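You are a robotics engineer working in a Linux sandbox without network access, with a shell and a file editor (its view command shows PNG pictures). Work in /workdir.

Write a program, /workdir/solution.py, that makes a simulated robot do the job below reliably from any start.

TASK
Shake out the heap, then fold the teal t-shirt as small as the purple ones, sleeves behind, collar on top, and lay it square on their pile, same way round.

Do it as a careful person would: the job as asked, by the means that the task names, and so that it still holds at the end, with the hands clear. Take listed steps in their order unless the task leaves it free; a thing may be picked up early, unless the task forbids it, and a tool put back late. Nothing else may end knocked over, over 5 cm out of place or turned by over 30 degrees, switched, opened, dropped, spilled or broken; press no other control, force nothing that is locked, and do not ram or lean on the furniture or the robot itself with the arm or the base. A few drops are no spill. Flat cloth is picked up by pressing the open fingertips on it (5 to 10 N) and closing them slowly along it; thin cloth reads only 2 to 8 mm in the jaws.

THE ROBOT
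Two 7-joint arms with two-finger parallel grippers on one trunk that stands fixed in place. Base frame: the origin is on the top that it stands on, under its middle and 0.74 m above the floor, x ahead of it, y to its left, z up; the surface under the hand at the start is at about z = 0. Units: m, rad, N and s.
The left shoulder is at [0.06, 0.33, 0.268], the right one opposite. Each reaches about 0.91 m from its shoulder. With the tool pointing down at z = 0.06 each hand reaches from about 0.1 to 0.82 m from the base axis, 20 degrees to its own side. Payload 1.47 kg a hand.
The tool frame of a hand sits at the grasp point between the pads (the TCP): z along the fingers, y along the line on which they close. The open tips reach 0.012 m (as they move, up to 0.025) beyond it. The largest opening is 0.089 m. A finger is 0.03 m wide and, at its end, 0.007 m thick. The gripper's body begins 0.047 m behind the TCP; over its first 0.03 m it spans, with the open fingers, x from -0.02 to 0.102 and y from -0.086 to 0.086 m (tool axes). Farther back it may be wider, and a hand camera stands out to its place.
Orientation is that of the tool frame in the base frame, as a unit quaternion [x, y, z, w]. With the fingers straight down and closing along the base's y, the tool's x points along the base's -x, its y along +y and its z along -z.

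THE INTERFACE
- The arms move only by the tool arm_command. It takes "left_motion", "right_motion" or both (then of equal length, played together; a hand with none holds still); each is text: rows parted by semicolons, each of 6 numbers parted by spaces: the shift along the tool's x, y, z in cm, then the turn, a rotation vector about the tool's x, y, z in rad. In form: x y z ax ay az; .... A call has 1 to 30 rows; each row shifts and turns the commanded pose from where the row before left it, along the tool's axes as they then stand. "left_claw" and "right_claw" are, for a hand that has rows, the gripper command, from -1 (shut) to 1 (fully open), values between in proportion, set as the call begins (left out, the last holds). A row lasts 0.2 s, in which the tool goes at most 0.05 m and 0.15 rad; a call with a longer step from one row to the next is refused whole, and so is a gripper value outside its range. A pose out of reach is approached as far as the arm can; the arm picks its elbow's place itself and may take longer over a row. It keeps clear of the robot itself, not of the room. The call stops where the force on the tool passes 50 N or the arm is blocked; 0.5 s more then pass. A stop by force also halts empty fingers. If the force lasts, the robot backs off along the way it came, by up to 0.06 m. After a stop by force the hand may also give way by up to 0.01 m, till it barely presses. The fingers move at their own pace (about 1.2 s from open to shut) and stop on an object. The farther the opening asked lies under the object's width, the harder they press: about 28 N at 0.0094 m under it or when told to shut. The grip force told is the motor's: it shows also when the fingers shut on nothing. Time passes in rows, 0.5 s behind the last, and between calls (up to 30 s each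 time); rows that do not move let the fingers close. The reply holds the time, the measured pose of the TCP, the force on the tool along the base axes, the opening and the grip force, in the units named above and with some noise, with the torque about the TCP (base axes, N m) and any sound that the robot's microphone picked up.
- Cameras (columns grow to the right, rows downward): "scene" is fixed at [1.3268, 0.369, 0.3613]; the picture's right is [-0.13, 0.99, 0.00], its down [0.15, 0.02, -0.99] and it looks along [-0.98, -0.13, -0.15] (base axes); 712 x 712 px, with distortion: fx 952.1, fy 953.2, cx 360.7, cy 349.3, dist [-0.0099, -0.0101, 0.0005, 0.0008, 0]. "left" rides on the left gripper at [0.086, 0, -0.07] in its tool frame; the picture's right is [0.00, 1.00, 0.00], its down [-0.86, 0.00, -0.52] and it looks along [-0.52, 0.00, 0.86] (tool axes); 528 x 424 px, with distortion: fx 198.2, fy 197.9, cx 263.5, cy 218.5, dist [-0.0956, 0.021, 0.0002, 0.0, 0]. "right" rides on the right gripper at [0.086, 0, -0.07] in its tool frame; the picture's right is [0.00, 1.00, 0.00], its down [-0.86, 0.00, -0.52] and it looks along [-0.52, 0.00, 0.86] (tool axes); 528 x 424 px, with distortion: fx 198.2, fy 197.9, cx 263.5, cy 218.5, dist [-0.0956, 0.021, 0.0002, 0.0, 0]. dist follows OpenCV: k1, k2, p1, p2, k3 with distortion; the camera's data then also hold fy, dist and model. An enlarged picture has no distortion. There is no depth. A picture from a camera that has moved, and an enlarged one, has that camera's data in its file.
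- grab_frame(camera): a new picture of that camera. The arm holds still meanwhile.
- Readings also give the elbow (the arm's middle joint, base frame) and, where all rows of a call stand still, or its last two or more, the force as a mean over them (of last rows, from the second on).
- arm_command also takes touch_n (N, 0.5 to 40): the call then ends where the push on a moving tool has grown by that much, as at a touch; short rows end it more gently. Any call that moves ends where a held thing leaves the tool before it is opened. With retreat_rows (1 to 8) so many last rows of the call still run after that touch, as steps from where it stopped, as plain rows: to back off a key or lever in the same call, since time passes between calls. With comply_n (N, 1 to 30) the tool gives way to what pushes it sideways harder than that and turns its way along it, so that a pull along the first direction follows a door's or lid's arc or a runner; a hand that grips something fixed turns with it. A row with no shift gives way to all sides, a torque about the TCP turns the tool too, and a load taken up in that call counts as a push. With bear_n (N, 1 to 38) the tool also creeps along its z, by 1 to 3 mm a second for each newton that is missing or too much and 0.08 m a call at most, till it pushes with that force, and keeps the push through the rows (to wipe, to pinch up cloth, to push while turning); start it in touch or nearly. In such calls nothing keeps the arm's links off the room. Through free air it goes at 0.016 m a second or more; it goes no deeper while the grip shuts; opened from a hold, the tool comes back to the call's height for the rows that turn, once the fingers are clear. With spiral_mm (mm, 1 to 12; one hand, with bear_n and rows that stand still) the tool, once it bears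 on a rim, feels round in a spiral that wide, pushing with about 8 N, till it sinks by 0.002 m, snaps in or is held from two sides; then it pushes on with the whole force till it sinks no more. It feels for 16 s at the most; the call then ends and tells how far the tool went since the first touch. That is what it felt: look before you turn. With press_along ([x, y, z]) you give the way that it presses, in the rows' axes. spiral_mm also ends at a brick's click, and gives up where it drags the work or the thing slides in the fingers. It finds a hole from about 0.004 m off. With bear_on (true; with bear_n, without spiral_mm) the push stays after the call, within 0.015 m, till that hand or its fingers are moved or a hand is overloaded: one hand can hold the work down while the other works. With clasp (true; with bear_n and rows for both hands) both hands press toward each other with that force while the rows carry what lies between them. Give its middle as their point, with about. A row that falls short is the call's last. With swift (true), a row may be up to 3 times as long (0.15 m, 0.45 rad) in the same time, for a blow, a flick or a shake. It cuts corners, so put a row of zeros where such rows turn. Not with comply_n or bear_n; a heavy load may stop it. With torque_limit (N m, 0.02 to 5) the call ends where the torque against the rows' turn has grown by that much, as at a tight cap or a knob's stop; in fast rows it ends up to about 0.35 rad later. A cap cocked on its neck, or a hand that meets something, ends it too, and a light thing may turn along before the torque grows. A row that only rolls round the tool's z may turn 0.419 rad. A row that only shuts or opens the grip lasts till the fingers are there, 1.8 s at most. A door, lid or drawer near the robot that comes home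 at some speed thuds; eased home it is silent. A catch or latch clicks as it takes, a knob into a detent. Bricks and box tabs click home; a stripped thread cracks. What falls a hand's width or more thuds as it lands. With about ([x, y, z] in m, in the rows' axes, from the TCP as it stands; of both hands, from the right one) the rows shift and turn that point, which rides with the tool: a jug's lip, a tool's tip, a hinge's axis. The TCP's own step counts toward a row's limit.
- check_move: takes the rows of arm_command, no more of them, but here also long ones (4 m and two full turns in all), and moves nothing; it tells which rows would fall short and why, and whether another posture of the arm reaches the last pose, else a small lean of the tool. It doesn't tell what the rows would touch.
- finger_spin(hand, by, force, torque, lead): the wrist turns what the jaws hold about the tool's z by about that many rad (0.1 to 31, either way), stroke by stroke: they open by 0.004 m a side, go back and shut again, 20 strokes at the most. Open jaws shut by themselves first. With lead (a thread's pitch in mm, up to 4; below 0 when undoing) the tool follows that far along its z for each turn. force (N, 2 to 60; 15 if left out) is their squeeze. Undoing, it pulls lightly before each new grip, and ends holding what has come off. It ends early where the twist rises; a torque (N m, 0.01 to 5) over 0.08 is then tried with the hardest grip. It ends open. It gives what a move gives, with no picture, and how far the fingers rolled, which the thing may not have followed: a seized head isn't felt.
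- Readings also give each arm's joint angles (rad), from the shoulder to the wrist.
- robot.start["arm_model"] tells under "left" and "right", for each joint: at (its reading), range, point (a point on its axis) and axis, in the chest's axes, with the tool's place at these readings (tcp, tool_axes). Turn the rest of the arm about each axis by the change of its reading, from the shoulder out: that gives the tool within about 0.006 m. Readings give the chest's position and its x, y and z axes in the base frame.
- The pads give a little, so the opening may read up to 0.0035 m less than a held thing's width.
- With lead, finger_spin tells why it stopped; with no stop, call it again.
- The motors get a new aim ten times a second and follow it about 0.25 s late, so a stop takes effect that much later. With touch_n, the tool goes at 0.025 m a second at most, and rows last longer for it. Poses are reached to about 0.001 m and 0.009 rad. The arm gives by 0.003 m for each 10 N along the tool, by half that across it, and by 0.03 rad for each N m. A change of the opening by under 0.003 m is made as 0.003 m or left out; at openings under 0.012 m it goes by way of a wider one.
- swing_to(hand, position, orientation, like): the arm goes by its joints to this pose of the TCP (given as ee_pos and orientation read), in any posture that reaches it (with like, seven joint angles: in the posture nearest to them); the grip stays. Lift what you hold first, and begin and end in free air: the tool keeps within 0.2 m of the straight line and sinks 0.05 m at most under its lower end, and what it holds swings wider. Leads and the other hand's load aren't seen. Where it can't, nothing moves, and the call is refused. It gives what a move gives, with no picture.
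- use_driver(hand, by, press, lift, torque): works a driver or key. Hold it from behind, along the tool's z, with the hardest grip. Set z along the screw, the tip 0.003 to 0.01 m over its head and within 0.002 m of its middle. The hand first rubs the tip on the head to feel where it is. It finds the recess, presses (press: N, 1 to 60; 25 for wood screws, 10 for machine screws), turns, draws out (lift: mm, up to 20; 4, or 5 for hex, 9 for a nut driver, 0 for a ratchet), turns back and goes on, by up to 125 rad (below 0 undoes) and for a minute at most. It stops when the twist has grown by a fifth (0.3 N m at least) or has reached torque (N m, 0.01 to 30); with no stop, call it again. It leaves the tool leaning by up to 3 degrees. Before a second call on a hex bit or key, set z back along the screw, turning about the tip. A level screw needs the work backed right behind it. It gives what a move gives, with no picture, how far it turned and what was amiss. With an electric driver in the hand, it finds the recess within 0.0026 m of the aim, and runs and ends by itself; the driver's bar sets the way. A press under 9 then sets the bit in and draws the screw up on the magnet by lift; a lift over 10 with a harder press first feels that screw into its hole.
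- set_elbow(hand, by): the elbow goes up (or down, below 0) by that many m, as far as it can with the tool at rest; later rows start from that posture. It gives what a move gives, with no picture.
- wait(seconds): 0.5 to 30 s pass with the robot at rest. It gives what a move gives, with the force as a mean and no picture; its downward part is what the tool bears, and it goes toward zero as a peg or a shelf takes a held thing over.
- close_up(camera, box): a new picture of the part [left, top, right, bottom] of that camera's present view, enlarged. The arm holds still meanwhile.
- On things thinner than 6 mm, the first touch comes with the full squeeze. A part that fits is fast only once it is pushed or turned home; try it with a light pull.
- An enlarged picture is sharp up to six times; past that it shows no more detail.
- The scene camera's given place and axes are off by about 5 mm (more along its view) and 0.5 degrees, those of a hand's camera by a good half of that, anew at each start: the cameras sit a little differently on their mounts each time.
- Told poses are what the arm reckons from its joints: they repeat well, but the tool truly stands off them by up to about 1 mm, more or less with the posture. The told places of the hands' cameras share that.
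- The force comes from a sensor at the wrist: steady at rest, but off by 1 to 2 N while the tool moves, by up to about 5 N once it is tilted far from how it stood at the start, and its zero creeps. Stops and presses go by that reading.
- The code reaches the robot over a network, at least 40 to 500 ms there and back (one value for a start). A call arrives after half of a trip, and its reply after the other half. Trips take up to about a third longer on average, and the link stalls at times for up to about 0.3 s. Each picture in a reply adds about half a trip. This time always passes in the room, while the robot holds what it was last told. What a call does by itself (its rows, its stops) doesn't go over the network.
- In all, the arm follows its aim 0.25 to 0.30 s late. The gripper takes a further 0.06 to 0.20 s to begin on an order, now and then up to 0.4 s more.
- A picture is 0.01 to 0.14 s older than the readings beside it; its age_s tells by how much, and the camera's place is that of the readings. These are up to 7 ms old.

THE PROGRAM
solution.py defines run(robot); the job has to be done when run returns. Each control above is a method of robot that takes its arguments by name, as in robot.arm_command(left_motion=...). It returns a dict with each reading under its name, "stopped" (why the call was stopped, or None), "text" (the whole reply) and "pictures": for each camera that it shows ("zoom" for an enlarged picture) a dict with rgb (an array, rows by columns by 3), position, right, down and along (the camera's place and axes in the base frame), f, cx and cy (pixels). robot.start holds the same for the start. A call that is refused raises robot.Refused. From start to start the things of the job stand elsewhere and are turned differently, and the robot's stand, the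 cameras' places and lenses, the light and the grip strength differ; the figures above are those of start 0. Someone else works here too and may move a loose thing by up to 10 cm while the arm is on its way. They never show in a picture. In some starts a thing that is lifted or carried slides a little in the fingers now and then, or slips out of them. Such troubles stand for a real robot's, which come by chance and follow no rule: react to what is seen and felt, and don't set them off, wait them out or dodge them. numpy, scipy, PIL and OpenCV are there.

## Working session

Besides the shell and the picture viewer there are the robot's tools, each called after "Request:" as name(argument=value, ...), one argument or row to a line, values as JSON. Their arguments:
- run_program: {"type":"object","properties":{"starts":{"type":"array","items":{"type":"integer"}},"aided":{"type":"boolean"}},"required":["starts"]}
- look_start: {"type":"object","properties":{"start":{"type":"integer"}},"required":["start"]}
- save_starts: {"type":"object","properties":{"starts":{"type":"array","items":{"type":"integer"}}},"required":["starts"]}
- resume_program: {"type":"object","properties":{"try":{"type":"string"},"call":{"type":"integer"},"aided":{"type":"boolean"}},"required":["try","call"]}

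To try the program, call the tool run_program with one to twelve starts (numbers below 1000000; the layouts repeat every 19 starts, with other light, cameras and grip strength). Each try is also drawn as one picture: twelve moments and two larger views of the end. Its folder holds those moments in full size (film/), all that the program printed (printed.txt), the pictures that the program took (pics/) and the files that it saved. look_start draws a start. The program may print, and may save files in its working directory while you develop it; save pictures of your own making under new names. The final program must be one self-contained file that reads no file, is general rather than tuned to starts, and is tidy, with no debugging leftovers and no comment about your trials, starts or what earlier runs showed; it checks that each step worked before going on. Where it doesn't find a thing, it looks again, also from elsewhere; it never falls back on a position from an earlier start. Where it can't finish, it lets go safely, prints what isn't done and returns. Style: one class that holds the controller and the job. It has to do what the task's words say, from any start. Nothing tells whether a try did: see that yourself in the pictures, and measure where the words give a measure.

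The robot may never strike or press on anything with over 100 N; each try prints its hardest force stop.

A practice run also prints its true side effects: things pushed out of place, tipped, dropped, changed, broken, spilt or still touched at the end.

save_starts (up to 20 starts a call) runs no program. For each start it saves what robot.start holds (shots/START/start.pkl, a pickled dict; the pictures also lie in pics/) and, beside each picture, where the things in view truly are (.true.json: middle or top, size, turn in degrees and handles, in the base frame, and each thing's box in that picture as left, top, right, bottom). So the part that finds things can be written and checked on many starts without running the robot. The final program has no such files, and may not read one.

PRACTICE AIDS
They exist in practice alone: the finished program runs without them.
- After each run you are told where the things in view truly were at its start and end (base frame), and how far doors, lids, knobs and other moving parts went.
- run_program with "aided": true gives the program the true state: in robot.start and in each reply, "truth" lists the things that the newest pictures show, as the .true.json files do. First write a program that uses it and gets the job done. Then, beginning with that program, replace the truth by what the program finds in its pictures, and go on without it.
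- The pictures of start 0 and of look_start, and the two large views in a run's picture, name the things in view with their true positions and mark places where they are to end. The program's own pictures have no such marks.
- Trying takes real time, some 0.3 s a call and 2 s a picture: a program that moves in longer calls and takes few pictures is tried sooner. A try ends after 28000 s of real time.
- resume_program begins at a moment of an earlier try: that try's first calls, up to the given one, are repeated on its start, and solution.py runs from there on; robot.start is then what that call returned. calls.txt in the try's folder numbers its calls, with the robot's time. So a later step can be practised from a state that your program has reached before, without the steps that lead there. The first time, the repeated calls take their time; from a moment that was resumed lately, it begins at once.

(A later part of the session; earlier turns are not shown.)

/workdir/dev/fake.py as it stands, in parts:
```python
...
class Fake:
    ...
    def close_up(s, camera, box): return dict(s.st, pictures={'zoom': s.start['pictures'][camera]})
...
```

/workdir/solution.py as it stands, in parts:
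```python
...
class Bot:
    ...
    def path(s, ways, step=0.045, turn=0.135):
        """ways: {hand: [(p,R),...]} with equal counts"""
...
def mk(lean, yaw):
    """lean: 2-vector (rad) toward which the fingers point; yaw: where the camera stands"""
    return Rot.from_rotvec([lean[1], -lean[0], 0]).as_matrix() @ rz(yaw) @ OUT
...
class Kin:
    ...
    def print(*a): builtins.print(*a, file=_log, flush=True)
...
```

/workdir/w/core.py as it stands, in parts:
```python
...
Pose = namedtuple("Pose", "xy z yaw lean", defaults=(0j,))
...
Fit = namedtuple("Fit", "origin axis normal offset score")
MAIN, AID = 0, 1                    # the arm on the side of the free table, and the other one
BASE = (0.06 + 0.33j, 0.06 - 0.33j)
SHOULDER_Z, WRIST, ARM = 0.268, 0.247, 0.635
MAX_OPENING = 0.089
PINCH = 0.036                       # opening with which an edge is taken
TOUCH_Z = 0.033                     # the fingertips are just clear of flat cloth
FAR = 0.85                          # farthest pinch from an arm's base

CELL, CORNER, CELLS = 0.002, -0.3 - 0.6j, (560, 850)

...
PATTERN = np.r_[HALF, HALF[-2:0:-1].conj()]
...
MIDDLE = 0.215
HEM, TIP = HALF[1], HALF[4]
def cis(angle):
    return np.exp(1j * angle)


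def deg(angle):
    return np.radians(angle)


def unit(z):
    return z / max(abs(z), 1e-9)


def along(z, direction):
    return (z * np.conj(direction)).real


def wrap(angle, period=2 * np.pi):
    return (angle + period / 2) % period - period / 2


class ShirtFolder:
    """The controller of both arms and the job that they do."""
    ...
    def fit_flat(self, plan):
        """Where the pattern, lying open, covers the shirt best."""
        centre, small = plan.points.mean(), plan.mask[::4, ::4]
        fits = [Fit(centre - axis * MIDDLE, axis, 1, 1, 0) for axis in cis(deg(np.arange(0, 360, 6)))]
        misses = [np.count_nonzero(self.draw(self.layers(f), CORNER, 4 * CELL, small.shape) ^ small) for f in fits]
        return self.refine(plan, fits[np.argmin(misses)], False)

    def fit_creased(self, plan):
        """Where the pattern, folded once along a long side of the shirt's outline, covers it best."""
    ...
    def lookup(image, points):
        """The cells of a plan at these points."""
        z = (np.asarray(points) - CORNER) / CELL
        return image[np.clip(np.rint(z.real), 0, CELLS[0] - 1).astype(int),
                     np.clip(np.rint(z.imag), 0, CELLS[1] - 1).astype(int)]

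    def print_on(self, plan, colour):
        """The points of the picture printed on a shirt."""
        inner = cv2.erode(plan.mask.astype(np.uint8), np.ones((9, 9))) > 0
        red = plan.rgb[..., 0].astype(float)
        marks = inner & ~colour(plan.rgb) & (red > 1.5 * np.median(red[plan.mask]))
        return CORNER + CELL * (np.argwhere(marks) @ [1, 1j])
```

View /workdir/tmp/a.jpg

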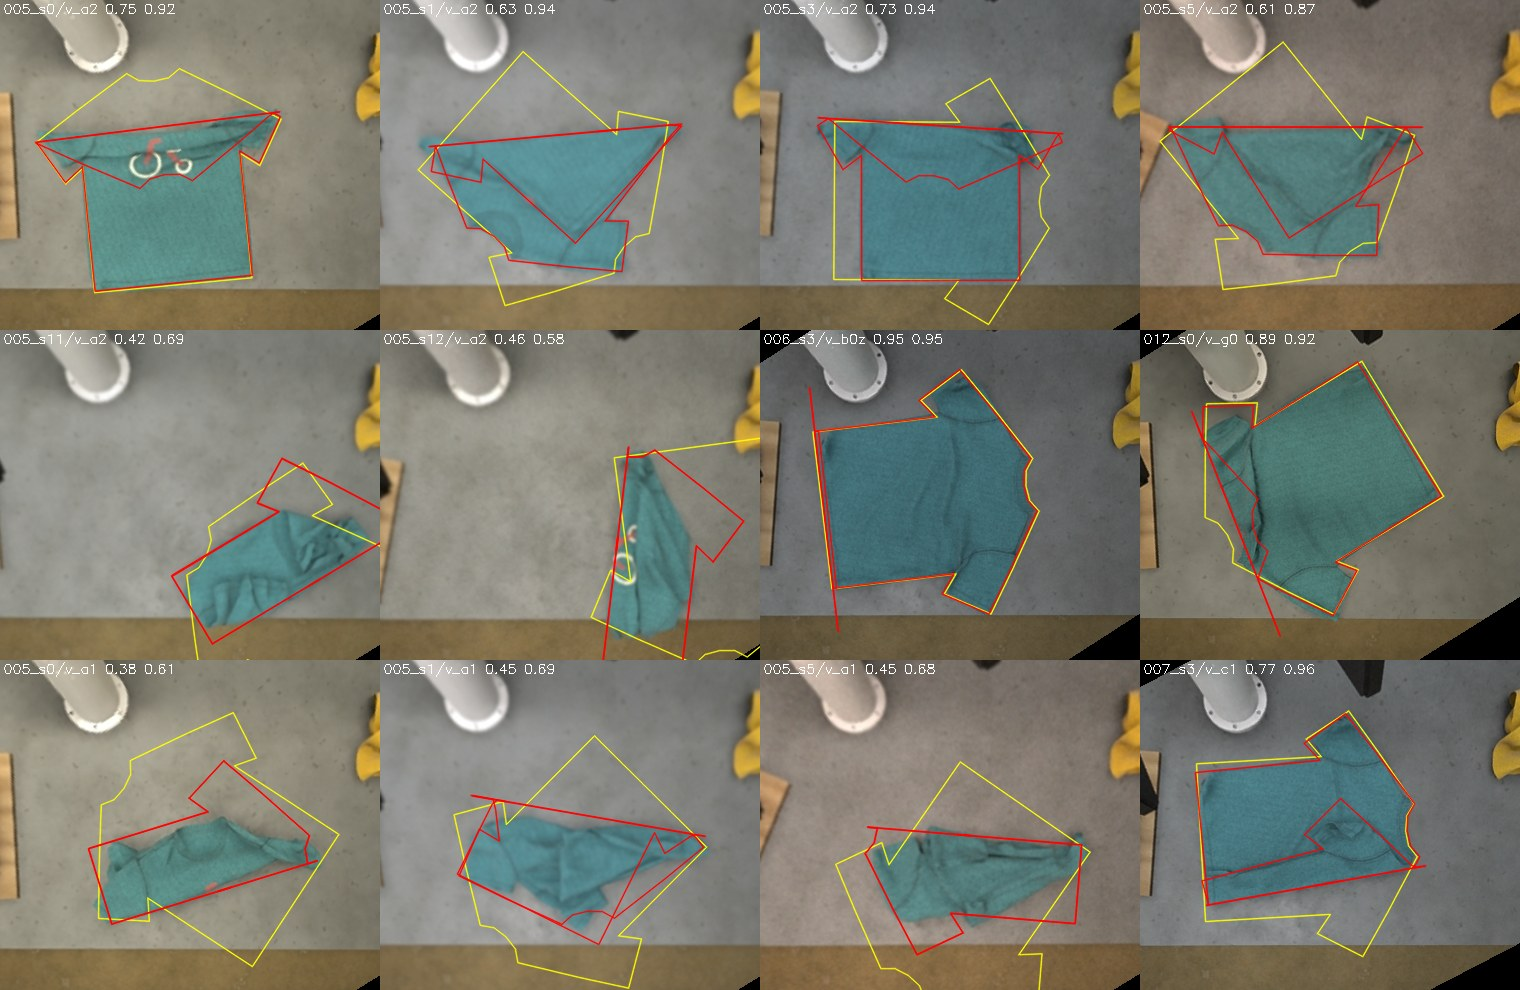

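```bash
cd /workdir/w && python3 - <<'EOF'
s=open('core.py').read()
head,see=s.split("    # ---------------------------------------------------------------- seeing\n")
open('a_head.py','w').write(head)
open('c_see.py','w').write("    # ---------------------------------------------------------------- seeing\n"+see)
EOF
cat >> a_head.py <<'EOF'
    def __init__(self, robot):
        self.robot, self.reply = robot, robot.start
        self.side = 1               # -1 mirrors the world, so that the free table is always at +y
        self.creases = None
        self.holding = set()
        self.dragged_to = None
        self.edge = 0.55

EOF
cat > b_move.py <<'EOF'
    # ---------------------------------------------------------------- moving

    def name(self, hand):
        return ("left", "right")[::self.side][hand]

    def read(self, hand, what):
        return self.reply[f"{self.name(hand)}_{what}"]

    def call(self, control, **arguments):
        self.reply = getattr(self.robot, control)(**arguments)
        if self.reply["stopped"]:
            raise RuntimeError(self.reply["stopped"])

    def tool(self, pose):
        """Position and rotation of the tool in the base frame."""
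        tilt = Rotation.from_rotvec([self.side * pose.lean.imag, -pose.lean.real, 0])
        return (np.array([pose.xy.real, self.side * pose.xy.imag, pose.z]),
                tilt * Rotation.from_euler("xz", [np.pi, self.side * pose.yaw]))

    def pose(self, hand):
        """The measured pose; the last joint tells which way round the wrist is wound."""
        x, y, z = self.read(hand, "ee_pos")
        rotation = Rotation.from_quat(self.read(hand, "orientation"))
        fingers = rotation.apply([0, 0, 1])
        lean = unit(complex(fingers[0], self.side * fingers[1])) * np.arccos(np.clip(-fingers[2], -1, 1))
        pose = Pose(complex(x, self.side * y), z, 0.0, lean)
        yaw = self.side * (self.tool(pose)[1].inv() * rotation).as_rotvec()[2] * -1
        wound = self.heading(hand, pose.xy) + (1, -1)[hand] * self.read(hand, "joint angles")[6]
        return pose._replace(yaw=wound + wrap(yaw - wound))

    @staticmethod
    def heading(hand, xy):
        return np.angle(xy - BASE[hand])

    @staticmethod
    def within_reach(hand, pose):
        """The pose, leaning out or in as much as the arm needs."""
        out, radius = unit(pose.xy - BASE[hand]), abs(pose.xy - BASE[hand])
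        leans = pose.lean + out * np.arange(0, 1.4, 0.005) * (1 if radius > 0.4 else -0.4)
        wrists = abs(out * (radius - 0.02) - WRIST * leans * np.sinc(abs(leans) / np.pi))
        fine = (np.hypot(wrists, pose.z + WRIST * np.cos(abs(leans)) - SHOULDER_Z) < ARM) & (wrists > 0.25)
        return pose._replace(lean=leans[np.argmax(fine) if fine.any() else -1])

    def rows(self, hand, poses):
        place, rotation = np.array(self.read(hand, "ee_pos")), Rotation.from_quat(self.read(hand, "orientation"))
        rows = []
        for target, turned in map(self.tool, poses):
            rows.append(np.r_[100 * rotation.inv().apply(target - place), (rotation.inv() * turned).as_rotvec()])
            place, rotation = target, turned
        return ";".join(" ".join(f"{value:.4f}" for value in row) for row in rows)

    def play(self, paths, opening=None, **options):
        """Plays one pose a row, for one hand or both."""
        for first in range(0, len(next(iter(paths.values()))), 30):
            arguments = {f"{self.name(h)}_motion": self.rows(h, path[first:first + 30]) for h, path in paths.items()}
            if opening is not None:
                arguments.update({f"{self.name(h)}_claw": 2 * opening / MAX_OPENING - 1 for h in paths})
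            self.call("arm_command", **arguments, **options)
        if any(self.read(h, "width") < 0.0007 for h in self.holding):
            raise RuntimeError("the cloth is not in the fingers")

    def move(self, *stations, pace=0.045, opening=None):
        """Moves through stations, each a pose for every hand that moves, by at most pace a row."""
        last = {h: self.pose(h) for h in stations[0]}
        paths = {h: [] for h in last}
        for station in stations:
            for count in range(1, 200):
                parts = {h: [last[h]] + [self.within_reach(h, Pose(*(a + (b - a) * k / count for a, b in zip(last[h], station[h]))))
                                         for k in range(1, count + 1)] for h in last}
                if all(max(np.hypot(abs(b.xy - a.xy), b.z - a.z), np.hypot(b.yaw - a.yaw, abs(b.lean - a.lean)) / 3) <= pace
                       for part in parts.values() for a, b in zip(part, part[1:])):
                    break
            for h in last:
                paths[h] += parts[h][1:]
                last[h] = parts[h][-1]
        self.play(paths, opening, swift=pace > 0.045)
        for h, goal in last.items():
            if np.hypot(abs(self.pose(h).xy - goal.xy), self.pose(h).z - goal.z) > 0.025:
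                raise RuntimeError(f"the {self.name(h)} hand did not get there")

    def swing(self, hand, pose, elbow=0.0):
        """Brings an empty hand to a pose with the arm in a plain posture, the elbow turned outward by elbow."""
        position, rotation = self.tool(self.within_reach(hand, pose))
        heading, sign = self.heading(hand, pose.xy), (1, -1)[hand]
        like = [elbow - sign * heading, -0.5, -elbow, 2.1, 0, 1.3, sign * (pose.yaw - heading)]
        self.call("swing_to", hand=self.name(hand), position=position.tolist(),
                  orientation=rotation.as_quat().tolist(), like=[float(q) for q in like])

    def pinch_pose(self, hand, xy, inward, spin=0.0):
        """The pose for taking an edge: the jaws are level and close along inward, if the arm can reach so."""
        heading = self.heading(hand, xy)
        spin += wrap(np.angle(inward) + np.pi / 2 - heading - spin, np.pi)
        lean = self.within_reach(hand, Pose(xy, TOUCH_Z, 0)).lean
        if abs(lean) > 0.15:
            spin = np.clip(wrap(spin, np.pi), -0.5, 0.5)
        camera = cis(heading + spin)
        return Pose(xy + 0.012 * inward * abs(along(inward, camera)), TOUCH_Z, heading + spin,
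                    camera * along(lean, camera) / max(np.cos(spin) ** 2, 0.25))

    def pinch(self, spots, opening=PINCH):
        """Takes edges, given for each hand as a pose and the way into the cloth.

        The inner finger presses on the cloth and stays put; the outer one comes to it over the table.
        """
        self.move({h: pose._replace(z=pose.z + 0.08) for h, (pose, _) in spots.items()}, pace=0.11, opening=opening)
        self.move({h: pose for h, (pose, _) in spots.items()})
        self.play({h: [self.pose(h)] * 3 for h in spots}, bear_n=7)
        paths = {}
        for h, (_, inward) in spots.items():
            pose = self.pose(h)
            shift = 1j * cis(pose.yaw) * along(inward, 1j * cis(pose.yaw)) * opening / 2
            paths[h] = [pose._replace(xy=pose.xy + k * shift) for k in (0.35, 0.7, 1, 1, 1)]
        self.holding |= set(spots)
        self.play(paths, 0, bear_n=7, press_along=[0, 0, 1])

    def release(self, outward):
        """Lets go; each hand leaves outward, so that its inner finger lays the pinched edge flat."""
        poses = {h: self.pose(h) for h in outward}
        self.holding -= set(outward)
        self.play({h: [pose] for h, pose in poses.items()}, 0.025)
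        self.move({h: p._replace(xy=p.xy + outward[h], z=p.z + 0.004) for h, p in poses.items()},
                  {h: p._replace(xy=p.xy + outward[h] - 0.05 * p.lean, z=p.z + 0.09) for h, p in poses.items()})

    def shake(self):
        poses = {h: self.pose(h) for h in self.holding}
        swings = ((0.05, -0.02), (-0.05, -0.02), (0.05, -0.02), (-0.05, -0.02), (0, 0))
        self.play({h: [p._replace(xy=p.xy + dx, z=p.z + dz) for dx, dz in swings] for h, p in poses.items()}, swift=True)

EOF
cat >> c_see.py <<'EOF'

    @staticmethod
    def is_purple(rgb):
        r, g, b = np.moveaxis(cv2.GaussianBlur(rgb, (0, 0), 0.8) + 4.0, -1, 0)
        return (r > 1.15 * g) & (b > 1.15 * g) & (b > 0.8 * r)

    def look_from(self, hand, xy, z, colour, level):
        """A plan of the table round xy, taken by this hand from the height z."""
        heading = self.heading(hand, xy)
        self.swing(hand, Pose(xy, z, heading, deg(12) * cis(heading)), 0.3 * (hand == MAIN))
        picture = self.robot.close_up(camera=self.name(hand), box=[70, 0, 460, 313])["pictures"]["zoom"]
        return self.plan(picture, colour, level)

    def look(self):
        """A plan of the shirt, with the helping arm out of the way."""
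        if abs(self.pose(AID).xy - PARK.xy) > 0.02:
            self.swing(AID, PARK)
        plan = self.look_from(MAIN, 0.32 + 0.5j, 0.45, self.is_teal, 0.006)
        if len(plan.points) < 2000:
            raise RuntimeError("the shirt is not in view")
        return plan

    def find_pile(self):
        """The middle of the pile and the way from its collar to its crease."""
        xy = 0.33 + 0.03j
        for _ in range(2):
            plan = self.look_from(AID, xy, 0.34, self.is_purple, PILE_Z)
            xy, before = plan.points.mean(), xy
            if abs(xy - before) < 0.04:
                break
        middle, size, angle = cv2.minAreaRect(np.c_[plan.points.real, plan.points.imag].astype(np.float32))
        middle, axis = complex(*middle), cis(deg(angle + 90 * (size[1] > size[0])))
        return middle, axis * np.sign(along(self.print_on(plan, self.is_purple).mean() - middle, axis))

    def corner(self, plan, guess, outward, within=0.05):
        """The shirt's outermost point near a guess, and the way from it into the cloth."""
        points = plan.points[plan.points.real < self.edge - 0.005]
        near = points[abs(points - guess) < within]
        if not len(near):
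            raise RuntimeError("a corner of the shirt is not where it should be")
        out = along(near, outward)
        tip = near[out > out.max() - 0.003].mean()
        return tip, unit(points[abs(points - tip) < 0.04].mean() - tip)

    def far_end(self, plan, origin):
        """The corner that lies farthest from origin."""
        end = plan.points[np.argmax(abs(plan.points - origin))]
        return self.corner(plan, end, unit(end - origin), 0.1)

    def free_corner(self, plan, fit, point):
        """Where a hem corner or sleeve tip lies, or None if other cloth lies over or under it."""
        outward = unit(-1 + 1j * np.sign(point.imag) if point.real < MIDDLE else 0.25 + 1j * np.sign(point.imag))
        beyond = along(point - MIDDLE, fit.normal) - fit.offset
        image = point - 2 * beyond * fit.normal
        outline = np.c_[PATTERN.real, PATTERN.imag].astype(np.float32)
        if abs(beyond) > 0.045 and cv2.pointPolygonTest(outline, (image.real, image.imag), True) > -0.02:
            return None
        if abs(beyond) <= 0.045:
            outward = unit(outward - along(outward, fit.normal) * fit.normal)
        elif beyond > 0:
            outward -= 2 * along(outward, fit.normal) * fit.normal
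        return self.corner(plan, fit.origin + fit.axis * (image if beyond > 0 else point), fit.axis * outward, 0.07)

    def border(self, plan, fit, length, side):
        """How far from the shirt's middle line its edge lies on one side, at this distance from the hem."""
        across = np.arange(0, 0.3, CELL / 2)
        covered = self.lookup(plan.mask, fit.origin + fit.axis * (length + 1j * side * across))
        return across[covered].max(initial=0)

EOF
cat > d_job.py <<'EOF'
    # ---------------------------------------------------------------- opening the heap

    def drag(self, corner):
        """Lifts the shirt by one corner, shakes it and trails it over the table, so that it lies at full length."""
        self.pinch({MAIN: (self.pinch_pose(MAIN, *corner), corner[1])})
        start = self.pose(MAIN)
        self.move({MAIN: start._replace(z=0.15)}, {MAIN: Pose(0.4 + 0.62j, 0.56, deg(40))}, pace=0.075)
        self.shake()
        self.trail()

    def trail(self):
        way = ((0.38 + 0.78j, 0.52, 50), (0.37 + 0.57j, 0.22, 30), (0.36 + 0.39j, 0.08, 10), (0.36 + 0.3j, 0.04, 0))
        self.move(*({MAIN: Pose(xy, z, deg(yaw))} for xy, z, yaw in way), pace=0.06)
        self.dragged_to = self.pose(MAIN).xy
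        self.release({MAIN: -0.025j})

    def spread(self, corners, span, end, angle):
        """Lifts the shirt by two corners, shakes it out and draws it in over the table's edge.

        The helping hand ends at end, with the main hand in the direction angle from it.
        """
        line = np.pi / 2 + wrap(np.angle(corners[MAIN][0] - corners[AID][0]) - np.pi / 2)
        self.pinch({h: (self.pinch_pose(h, *corner, (line - angle) / 2), corner[1]) for h, corner in corners.items()})
        start = {h: self.pose(h) for h in corners}
        gap = abs(start[MAIN].xy - start[AID].xy)

        def both(xy, z, direction, width=span):
            places = {AID: xy, MAIN: xy + width * cis(direction)}
            yaws = {h: start[h].yaw + direction - line for h in places}
            yaws[AID] = np.clip(yaws[AID], deg(-70), deg(105))
            yaws[MAIN] = np.clip(yaws[MAIN], self.heading(MAIN, places[MAIN]) - 2.4, self.heading(MAIN, places[MAIN]) + 2.4)
            return {h: Pose(places[h], z, yaws[h]) for h in places}

        up, hang = np.pi / 2, 0.48 + 0.3j - 0.5j * span
        self.move({h: pose._replace(xy=pose.xy + 0.04, z=0.12) for h, pose in start.items()},
                  both((start[AID].xy + hang) / 2 + 0.03, 0.3, (line + up) / 2, min(gap, span)),
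                  both(hang, 0.52, up), pace=0.075)
        self.shake()
        bow = 0.2j * (angle - up)
        self.move(both(0.64 + 0.22j, 0.38, up), both(0.645 + 1j * (end.imag - 0.015), 0.11, up), pace=0.075)
        self.move(both(0.56 + 1j * end.imag + 0.55 * bow, 0.06, up + 0.35 * (angle - up)),
                  both(0.42 + 1j * end.imag + 0.9 * bow, 0.05, up + 0.75 * (angle - up)),
                  both(end + 0.115 + 0.65 * bow, 0.04, angle), both(end, 0.036, angle))
        self.release({AID: -0.02 * cis(angle), MAIN: 0.02 * cis(angle)})

    def can_take(self, aid, main):
        """Whether the two hands can pinch these corners together."""
        return (aid is not None and main is not None
                and abs(aid[0] - BASE[AID]) < FAR and abs(aid[0] - BASE[MAIN]) > 0.14
                and abs(main[0] - BASE[MAIN]) > 0.2 and abs(main[0] - aid[0]) > 0.2
                and main[0].imag > aid[0].imag - 0.12)

    def spread_by_side(self, tip, hem):
        self.spread({AID: tip, MAIN: hem}, 0.3, 0.205 + 0.285j, deg(114))

    def open_further(self, plan):
        """One step from a heap or a partly open shirt toward one that lies open."""
        dragged_to, self.dragged_to = self.dragged_to, None
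        fit = self.fit_creased(plan)
        if fit.score > 0.8:
            tips, hems = ([self.free_corner(plan, fit, p) for p in (point, point.conjugate())] for point in (TIP, HEM))
            for tip, hem in zip(tips, hems):
                if self.can_take(tip, hem):
                    return self.spread_by_side(tip, hem)
            for tip, other in zip(tips, tips[::-1]):
                if self.can_take(tip, other):
                    return self.spread({AID: tip, MAIN: other}, 0.465, 0.225 + 0.26j, deg(98))
            for tip in tips:
                if tip is not None and abs(tip[0] - BASE[MAIN]) > 0.22:
                    return self.drag(tip)
        if dragged_to is None:
            clear = plan._replace(points=plan.points[abs(plan.points - BASE[MAIN]) > 0.24])
            return self.drag(self.far_end(clear, plan.points.mean()))
        far = self.far_end(plan, dragged_to)
        near = self.far_end(plan, far[0])
        length = abs(far[0] - near[0])
        if length > 0.42 and self.can_take(near, far):
            return self.spread({AID: near, MAIN: far}, min(length - 0.01, 0.48), 0.225 + 0.26j, deg(95))
        return self.drag(far)

    def turn_over(self, plan, fit):
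        """Passes the far sleeve to the helping hand and spreads the shirt by that side, on its other face."""
        tip, hem = (self.free_corner(plan, fit, point) for point in (TIP, HEM))
        spot = self.edge - 0.035 + 0.29j
        self.pinch({MAIN: (self.pinch_pose(MAIN, *tip, deg(40)), tip[1])})
        start = self.pose(MAIN)
        yaw = start.yaw + wrap(np.pi * 0.75 - np.angle(tip[1]))
        self.move({MAIN: start._replace(z=0.08)}, {MAIN: Pose(spot + 0.05j, 0.07, yaw)}, {MAIN: Pose(spot, 0.036, yaw)})
        self.release({MAIN: 0.02 * cis(-np.pi / 4)})
        plan = self.look()
        tip = self.corner(plan, spot, cis(-np.pi / 4), 0.06)
        hem = self.corner(plan, spot + 0.33 * unit(hem[0] - spot), -hem[1], 0.1)
        self.spread_by_side(tip, hem)

    # ---------------------------------------------------------------- folding

    def arc(self, ends, z=0.036):
        """Carries the held edges over to ends, low enough not to pull on the cloth that stays."""
        start = {h: self.pose(h) for h in ends}
        stations = []
        for turn in np.linspace(0, np.pi, 9)[1:]:
            k = (1 - np.cos(turn)) / 2
            stations.append({h: Pose(p.xy + k * (ends[h] - p.xy),
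                                     p.z + k * (z - p.z) + (0.4 * abs(ends[h] - p.xy) + 0.01) * np.sin(turn),
                                     p.yaw, p.lean * (1 - k)) for h, p in start.items()})
        self.move(*stations)

    def fold_side(self, plan, fit, side, lengths, spins):
        """Folds one side in, taking its edge at the given distance from the hem with each hand."""
        inward, spots, ends = -1j * side * fit.axis, {}, {}
        for h, length in lengths.items():
            edge = self.border(plan, fit, length, side)
            xy = fit.origin + fit.axis * (length + 1j * side * edge)
            spots[h] = self.pinch_pose(h, xy, inward, spins[h]), inward
            held = edge if length > MIDDLE else HEM.imag
            ends[h] = fit.origin + fit.axis * (length + 1j * side * (WIDTH + PINCH / 2 + 0.004 - held))
        self.pinch(spots)
        self.arc(ends)
        self.release({h: 0.02 * inward for h in ends})

    def fold_sides(self, plan, fit):
        self.fold_side(plan, fit, -1, {AID: 0.29, MAIN: 0.02}, {AID: deg(-100), MAIN: 0})
        self.fold_side(self.look(), fit, 1, {MAIN: 0.28}, {MAIN: deg(-20)})
        self.fold_side(self.look(), fit, 1, {MAIN: 0.02}, {MAIN: deg(20)})

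    def fold_in_half(self, plan, fit):
        """Takes both shoulders, draws the strip into reach and lays the collar on the hem."""
        spots = {}
        for h, side in ((AID, -1), (MAIN, 1)):
            xy, _ = self.corner(plan, fit.origin + fit.axis * (0.4 + 0.5j * side * WIDTH), fit.axis * cis(side * deg(62)))
            inward = -fit.axis * cis(side * deg(40))
            spots[h] = self.pinch_pose(h, xy, inward, deg(-60 if h == AID else 60)), inward
        self.swing(MAIN, spots[MAIN][0]._replace(z=0.2), 1.0)
        self.pinch(spots)
        start = {h: self.pose(h) for h in spots}
        middle = (start[MAIN].xy + start[AID].xy) / 2
        length = along(middle - fit.origin, fit.axis)
        half = abs(start[MAIN].xy - start[AID].xy) / 2 + 0.002
        pull = next(d for d in np.arange(0.1, 0.3, 0.005)
                    if abs(fit.origin + fit.axis * (d - 1j * half) - BASE[AID]) < 0.78)

        def both(forward, z, lean=0.0):
            xy = middle + fit.axis * (forward - length)
            return {h: Pose(xy + 1j * side * half * fit.axis, z, start[h].yaw, lean * fit.axis)
                    for h, side in ((AID, -1), (MAIN, 1))}

        self.move(both(length + 0.02, 0.07), both(length + pull - 0.03, 0.13))
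        self.move(*(both(pull + forward, z, lean) for forward, z, lean in
                    ((0.27, 0.18, 0), (0.17, 0.19, 0), (0.08, 0.15, 0.1), (0.02, 0.09, 0.2), (-0.005, 0.05, 0.25))))
        self.release({h: -0.025 * fit.axis for h in spots})

    def lay_on_pile(self, plan, toward_crease):
        """Takes the folded shirt by its crease and draws it onto the pile from the collar end."""
        pile, way = self.find_pile()
        self.swing(AID, PARK)
        middle, size, angle = cv2.minAreaRect(np.c_[plan.points.real, plan.points.imag].astype(np.float32))
        axis = toward_crease * cis(wrap(deg(angle) - np.angle(toward_crease), np.pi / 2))
        shirt = Fit(complex(*middle), axis * 1j, 1, 1, 0)
        half, spots = 0.07, {}
        for h, side in ((AID, -1), (MAIN, 1)):
            xy = shirt.origin + axis * (self.border(plan, shirt, side * half, -1) - 0.004 + 1j * side * half)
            pose = self.pinch_pose(h, xy, -axis, deg(-20 if h == AID else 60))
            spots[h] = pose._replace(lean=pose.lean + (h == AID) * deg(15) * 1j * axis), -axis
        self.swing(MAIN, spots[MAIN][0]._replace(z=0.2), 1.0)
        self.pinch(spots, 0.045)
        start = {h: self.pose(h) for h in spots}
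        here = (start[MAIN].xy + start[AID].xy) / 2

        def both(xy, z, direction, lean=0.0):
            return {h: Pose(xy + 1j * side * half * direction, z, start[h].yaw + np.angle(direction / axis),
                            direction * (lean + (h == AID) * deg(15) * 1j)) for h, side in ((AID, -1), (MAIN, 1))}

        self.move(both(here - 0.02 * axis, 0.1, axis), both(here - 0.08 * axis, 0.22, axis),
                  both(here - 0.1 * axis, 0.33, axis), both(pile + 0.02 * way, 0.33, way))
        self.move(both(pile - 0.15 * way, 0.32, way), both(pile - 0.15 * way, 0.245, way))
        self.move(*(both(pile + forward * way, PILE_Z + z, way, lean) for forward, z, lean in
                    ((-0.08, 0.17, 0), (-0.01, 0.115, -0.15), (0.05, 0.07, -0.3), (0.095, 0.036, -0.4))))
        self.release({h: 0.025 * way for h in spots})

    # ---------------------------------------------------------------- the job

    def recover(self):
        """Puts down whatever is still held, on the table, and lifts the hands."""
        self.holding = {h for h in self.holding if self.read(h, "width") > 0.0007}
        for h in sorted(set((MAIN, AID)) - self.holding):
            pose = self.pose(h)
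            self.move({h: pose._replace(z=max(pose.z, 0.16))}, opening=0.03)
        for h in sorted(self.holding, reverse=True):
            if h == AID and MAIN in self.holding:
                self.release({h: 0})
            else:
                if h == MAIN:
                    self.swing(AID, PARK)
                else:
                    self.swing(MAIN, Pose(0.25 + 0.75j, 0.35, deg(65)))
                pose = self.pose(h)
                self.move({h: pose._replace(z=max(pose.z, 0.3))}, {h: Pose(0.38 + 0.34j, 0.3, self.heading(h, 0.38 + 0.34j))})
                self.move({h: self.pose(h)._replace(xy=0.34 + 0.36j, z=0.08)})
                self.release({h: 0})

    def step(self):
        """Does the next thing that the shirt needs; tells whether the job is done."""
        plan = self.look()
        fit = self.fit_flat(plan)
        placed = abs(wrap(np.angle(fit.axis) + deg(55))) < deg(20)
        if placed and fit.score > 0.85 and len(self.print_on(plan, self.is_teal)) > 150:
            self.turn_over(plan, fit)
        elif placed and fit.score > 0.925:
            self.fold_sides(plan, fit)
            self.fold_in_half(self.look(), fit)
            self.lay_on_pile(self.look(), fit.axis)
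            return True
        else:
            self.open_further(plan)
        return False

    def run(self):
        for _ in range(MAX_STEPS):
            try:
                if self.step():
                    break
            except (RuntimeError, self.robot.Refused):
                self.recover()
        self.swing(MAIN, Pose(0.35 + 0.45j, 0.35, deg(20)))


def run(robot):
    ShirtFolder(robot).run()
EOF
python3 - <<'EOF'
s=open('/workdir/w/a_head.py').read()
s=s.replace("CELL, CORNER","PARK = Pose(0.4 - 0.1j, 0.35, 0.6)\nPILE_Z = 0.051\nWIDTH = 0.189\nMAX_STEPS = 9\n\nCELL, CORNER")
open('/workdir/w/a_head.py','w').write(s)
EOF
cat > tail.py <<'EOF'


# ======================= dev tail
import pickle, time, traceback, builtins, os
np.set_printoptions(precision=3, suppress=True, linewidth=170)
DRY = globals().get("DRY", False)
_log = None if DRY else open("log.txt", "a")
def log(*a): builtins.print(*a, file=_log, flush=True)
def fmt(x):
    if isinstance(x, Plan): return "plan"
    if isinstance(x, Fit): return "Fit(O=%s th=%.0f n=%.0f off=%.3f sc=%.3f)" % (fmt(x.origin), np.degrees(np.angle(x.axis)), np.degrees(np.angle(x.normal)), x.offset, x.score)
    if isinstance(x, Pose): return "(%.3f,%.3f,%.3f y%.0f l%.0f@%.0f)" % (x.xy.real, x.xy.imag, x.z, np.degrees(x.yaw), np.degrees(abs(x.lean)), np.degrees(np.angle(x.lean)))
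    if isinstance(x, complex): return "(%.3f,%.3f)" % (x.real, x.imag)
    if isinstance(x, float): return "%.3f" % x
    if isinstance(x, dict): return "{" + " ".join("%s:%s" % (k, fmt(v)) for k, v in x.items()) + "}"
    if isinstance(x, (list, tuple)): return "[" + " ".join(fmt(v) for v in x) + "]"
    if isinstance(x, np.ndarray) and x.size > 8: return "arr%s" % (x.shape,)
    return str(x)
class Spy:
    def __init__(s, robot): s.r = robot; s.start = robot.start; s.Refused = robot.Refused; s.n = 0; s.t0 = time.time(); s.last = robot.start; s.k = 0
    def __getattr__(s, name):
        def f(**a):
            try: r = getattr(s.r, name)(**a)
            except s.Refused as e: log("  REFUSED", name, str(e)[:300]); raise
            s.n += 1
            if "left_ee_pos" in r: s.last = r
            hs = [h for h in ("left", "right") if h + "_motion" in a or a.get("hand") == h]
            for h in hs:
                log("  #%d t=%.1f/%.0f %s %s p=%s F=%s w=%.4f e=%s q=%s" % (s.n, r["time"], time.time() - s.t0, name[:3], h[0], np.array(r[h + "_ee_pos"]), np.round(r[h + "_contact_force"], 1), r[h + "_width"], np.round(r[h + "_elbow"], 2), np.round(r[h + "_joint angles"], 1)))
            if r.get("stopped"): log("  STOPPED", r["stopped"])
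            if name in ("close_up", "grab_frame"):
                pic = next(iter(r["pictures"].values())); s.k += 1
                if not DRY: pickle.dump(dict(pic=pic, truth=r.get("truth"), n=s.n, cam=a["camera"], read={k: v for k, v in s.last.items() if k not in ("pictures", "text")}), open("v_%02d.pkl" % s.k, "wb"))
                t = [o for o in r.get("truth") or [] if "teal" in o["name"]]
                log("  #%d PIC v_%02d %s" % (s.n, s.k, a["camera"]), {k: t[0][k] for k in ("own_corners", "neck", "top_z", "lies_open")} if t else "")
            return r
        return f
def trace(name, ret=False):
    f = getattr(ShirtFolder, name)
    def g(self, *a, **k):
        if not ret: log(">", name, fmt(list(a)), fmt(k) if k else "")
        try: r = f(self, *a, **k)
        except (RuntimeError, self.robot.Refused) as e: log("! %s failed: %s" % (name, str(e)[:200])); raise
        if ret: log("=", name, fmt(r))
        return r
    setattr(ShirtFolder, name, g)
for _n in "drag spread turn_over fold_side fold_in_half lay_on_pile recover pinch open_further".split():
    if hasattr(ShirtFolder, _n): trace(_n)
for _n in "fit_flat fit_creased find_pile".split(): trace(_n, True)
def main(f): f.run()
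EOF
cat > mk.sh <<'EOF'
#!/bin/bash
# ./mk.sh [exp.py]  -> dev build ; ./mk.sh final -> clean build
cd /workdir/w
cat a_head.py b_move.py c_see.py d_job.py > core.py
if [ "$1" = final ]; then cp core.py ../solution.py; else
cat core.py tail.py $1 > ../solution.py
cat >> ../solution.py <<'EOT'
def run(robot):
    try:
        f = ShirtFolder(Spy(robot)); main(f)
    except Exception:
        if DRY: raise
        log(traceback.format_exc())
EOT
fi
python3 -m py_compile ../solution.py && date
EOF
chmod +x mk.sh; ./mk.sh
```

```text
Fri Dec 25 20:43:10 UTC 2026
```

```bash
cd /workdir; ls; ls w dev runs; wc -l w/*.py; cat w/mk.sh; cat w/a_head.py
```

```text
__pycache__
dev
pics
runs
shots
solution.py
start0
tmp
w
dev:
an.py
e1.py
e10.py
e11.py
e12.py
e13.py
e2.py
e3.py
e4.py
e5.py
e6.py
e7.py
e8.py
e9.py
fake.py
kin.py
lib0.py
lib1.py
lib2.py
lib3.py
lib4.py
mk.sh
model.py
mont.py
om.py
pk.py

runs:
002_start0
003_start0
003_start2
003_start6
003_start9
004_start0
004_start1
004_start10
004_start2
004_start3
004_start5
004_start6
004_start9
005_start0
005_start1
005_start11
005_start12
005_start3
005_start5
006_start3
007_start3
008_start3
009_start3
010_start3
011_start3
012_start0
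013_start3
014_start0
015_start0

w:
a_head.py
b_move.py
c_see.py
core.py
d_job.py
mk.sh
tail.py
tfit.py
   74 w/a_head.py
  128 w/b_move.py
  187 w/c_see.py
  617 w/core.py
  228 w/d_job.py
   50 w/tail.py
   15 w/tfit.py
 1299 total
#!/bin/bash
# ./mk.sh [exp.py]  -> dev build ; ./mk.sh final -> clean build
cd /workdir/w
cat a_head.py b_move.py c_see.py d_job.py > core.py
if [ "$1" = final ]; then cp core.py ../solution.py; else
cat core.py tail.py $1 > ../solution.py
cat >> ../solution.py <<'EOT'
def run(robot):
    try:
        f = ShirtFolder(Spy(robot)); main(f)
    except Exception:
        if DRY: raise
        log(traceback.format_exc())
EOT
fi
python3 -m py_compile ../solution.py && date
"""Shakes out a t-shirt, folds it and lays it on the pile of folded ones.

Points on the table are complex numbers x + iy. Points of the shirt are complex too:
the real part runs from the hem to the collar, the imaginary part across.
"""
from collections import namedtuple

import cv2
import numpy as np
from scipy.ndimage import binary_fill_holes
from scipy.optimize import minimize
from scipy.spatial.transform import Rotation

# A hand: place, height, the side its camera stands on, and where the fingers lean to (rad).
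Pose = namedtuple("Pose", "xy z yaw lean", defaults=(0j,))
# A picture redrawn from straight above, and the mask of one thing in it.
Plan = namedtuple("Plan", "rgb mask seen points")
# The shirt's pattern laid on the table; what lies beyond the crease is turned over.
Fit = namedtuple("Fit", "origin axis normal offset score")

MAIN, AID = 0, 1                    # the arm on the side of the free table, and the other one
BASE = (0.06 + 0.33j, 0.06 - 0.33j)
SHOULDER_Z, WRIST, ARM = 0.268, 0.247, 0.635
MAX_OPENING = 0.089
PINCH = 0.036                       # opening with which an edge is taken
TOUCH_Z = 0.033                     # the fingertips are just clear of flat cloth
FAR = 0.85                          # farthest pinch from an arm's base

PARK = Pose(0.4 - 0.1j, 0.35, 0.6)
PILE_Z = 0.051
WIDTH = 0.189
MAX_STEPS = 9

CELL, CORNER, CELLS = 0.002, -0.3 - 0.6j, (560, 850)

HALF = np.array([0, 0.158j, 0.25 + 0.158j, 0.222 + 0.195j, 0.31 + 0.246j, 0.365 + 0.16j, 0.43 + 0.053j,
                 0.414 + 0.03j, 0.41])
PATTERN = np.r_[HALF, HALF[-2:0:-1].conj()]
OUTLINE = np.concatenate([np.linspace(a, b, 8, endpoint=False) for a, b in zip(PATTERN, np.roll(PATTERN, -1))])
MIDDLE = 0.215
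HEM, TIP = HALF[1], HALF[4]


def cis(angle):
    return np.exp(1j * angle)


def deg(angle):
    return np.radians(angle)


def unit(z):
    return z / max(abs(z), 1e-9)


def along(z, direction):
    return (z * np.conj(direction)).real


def wrap(angle, period=2 * np.pi):
    return (angle + period / 2) % period - period / 2


class ShirtFolder:
    """The controller of both arms and the job that they do."""

    def __init__(self, robot):
        self.robot, self.reply = robot, robot.start
        self.side = 1               # -1 mirrors the world, so that the free table is always at +y
        self.creases = None
        self.holding = set()
        self.dragged_to = None
        self.edge = 0.55
```

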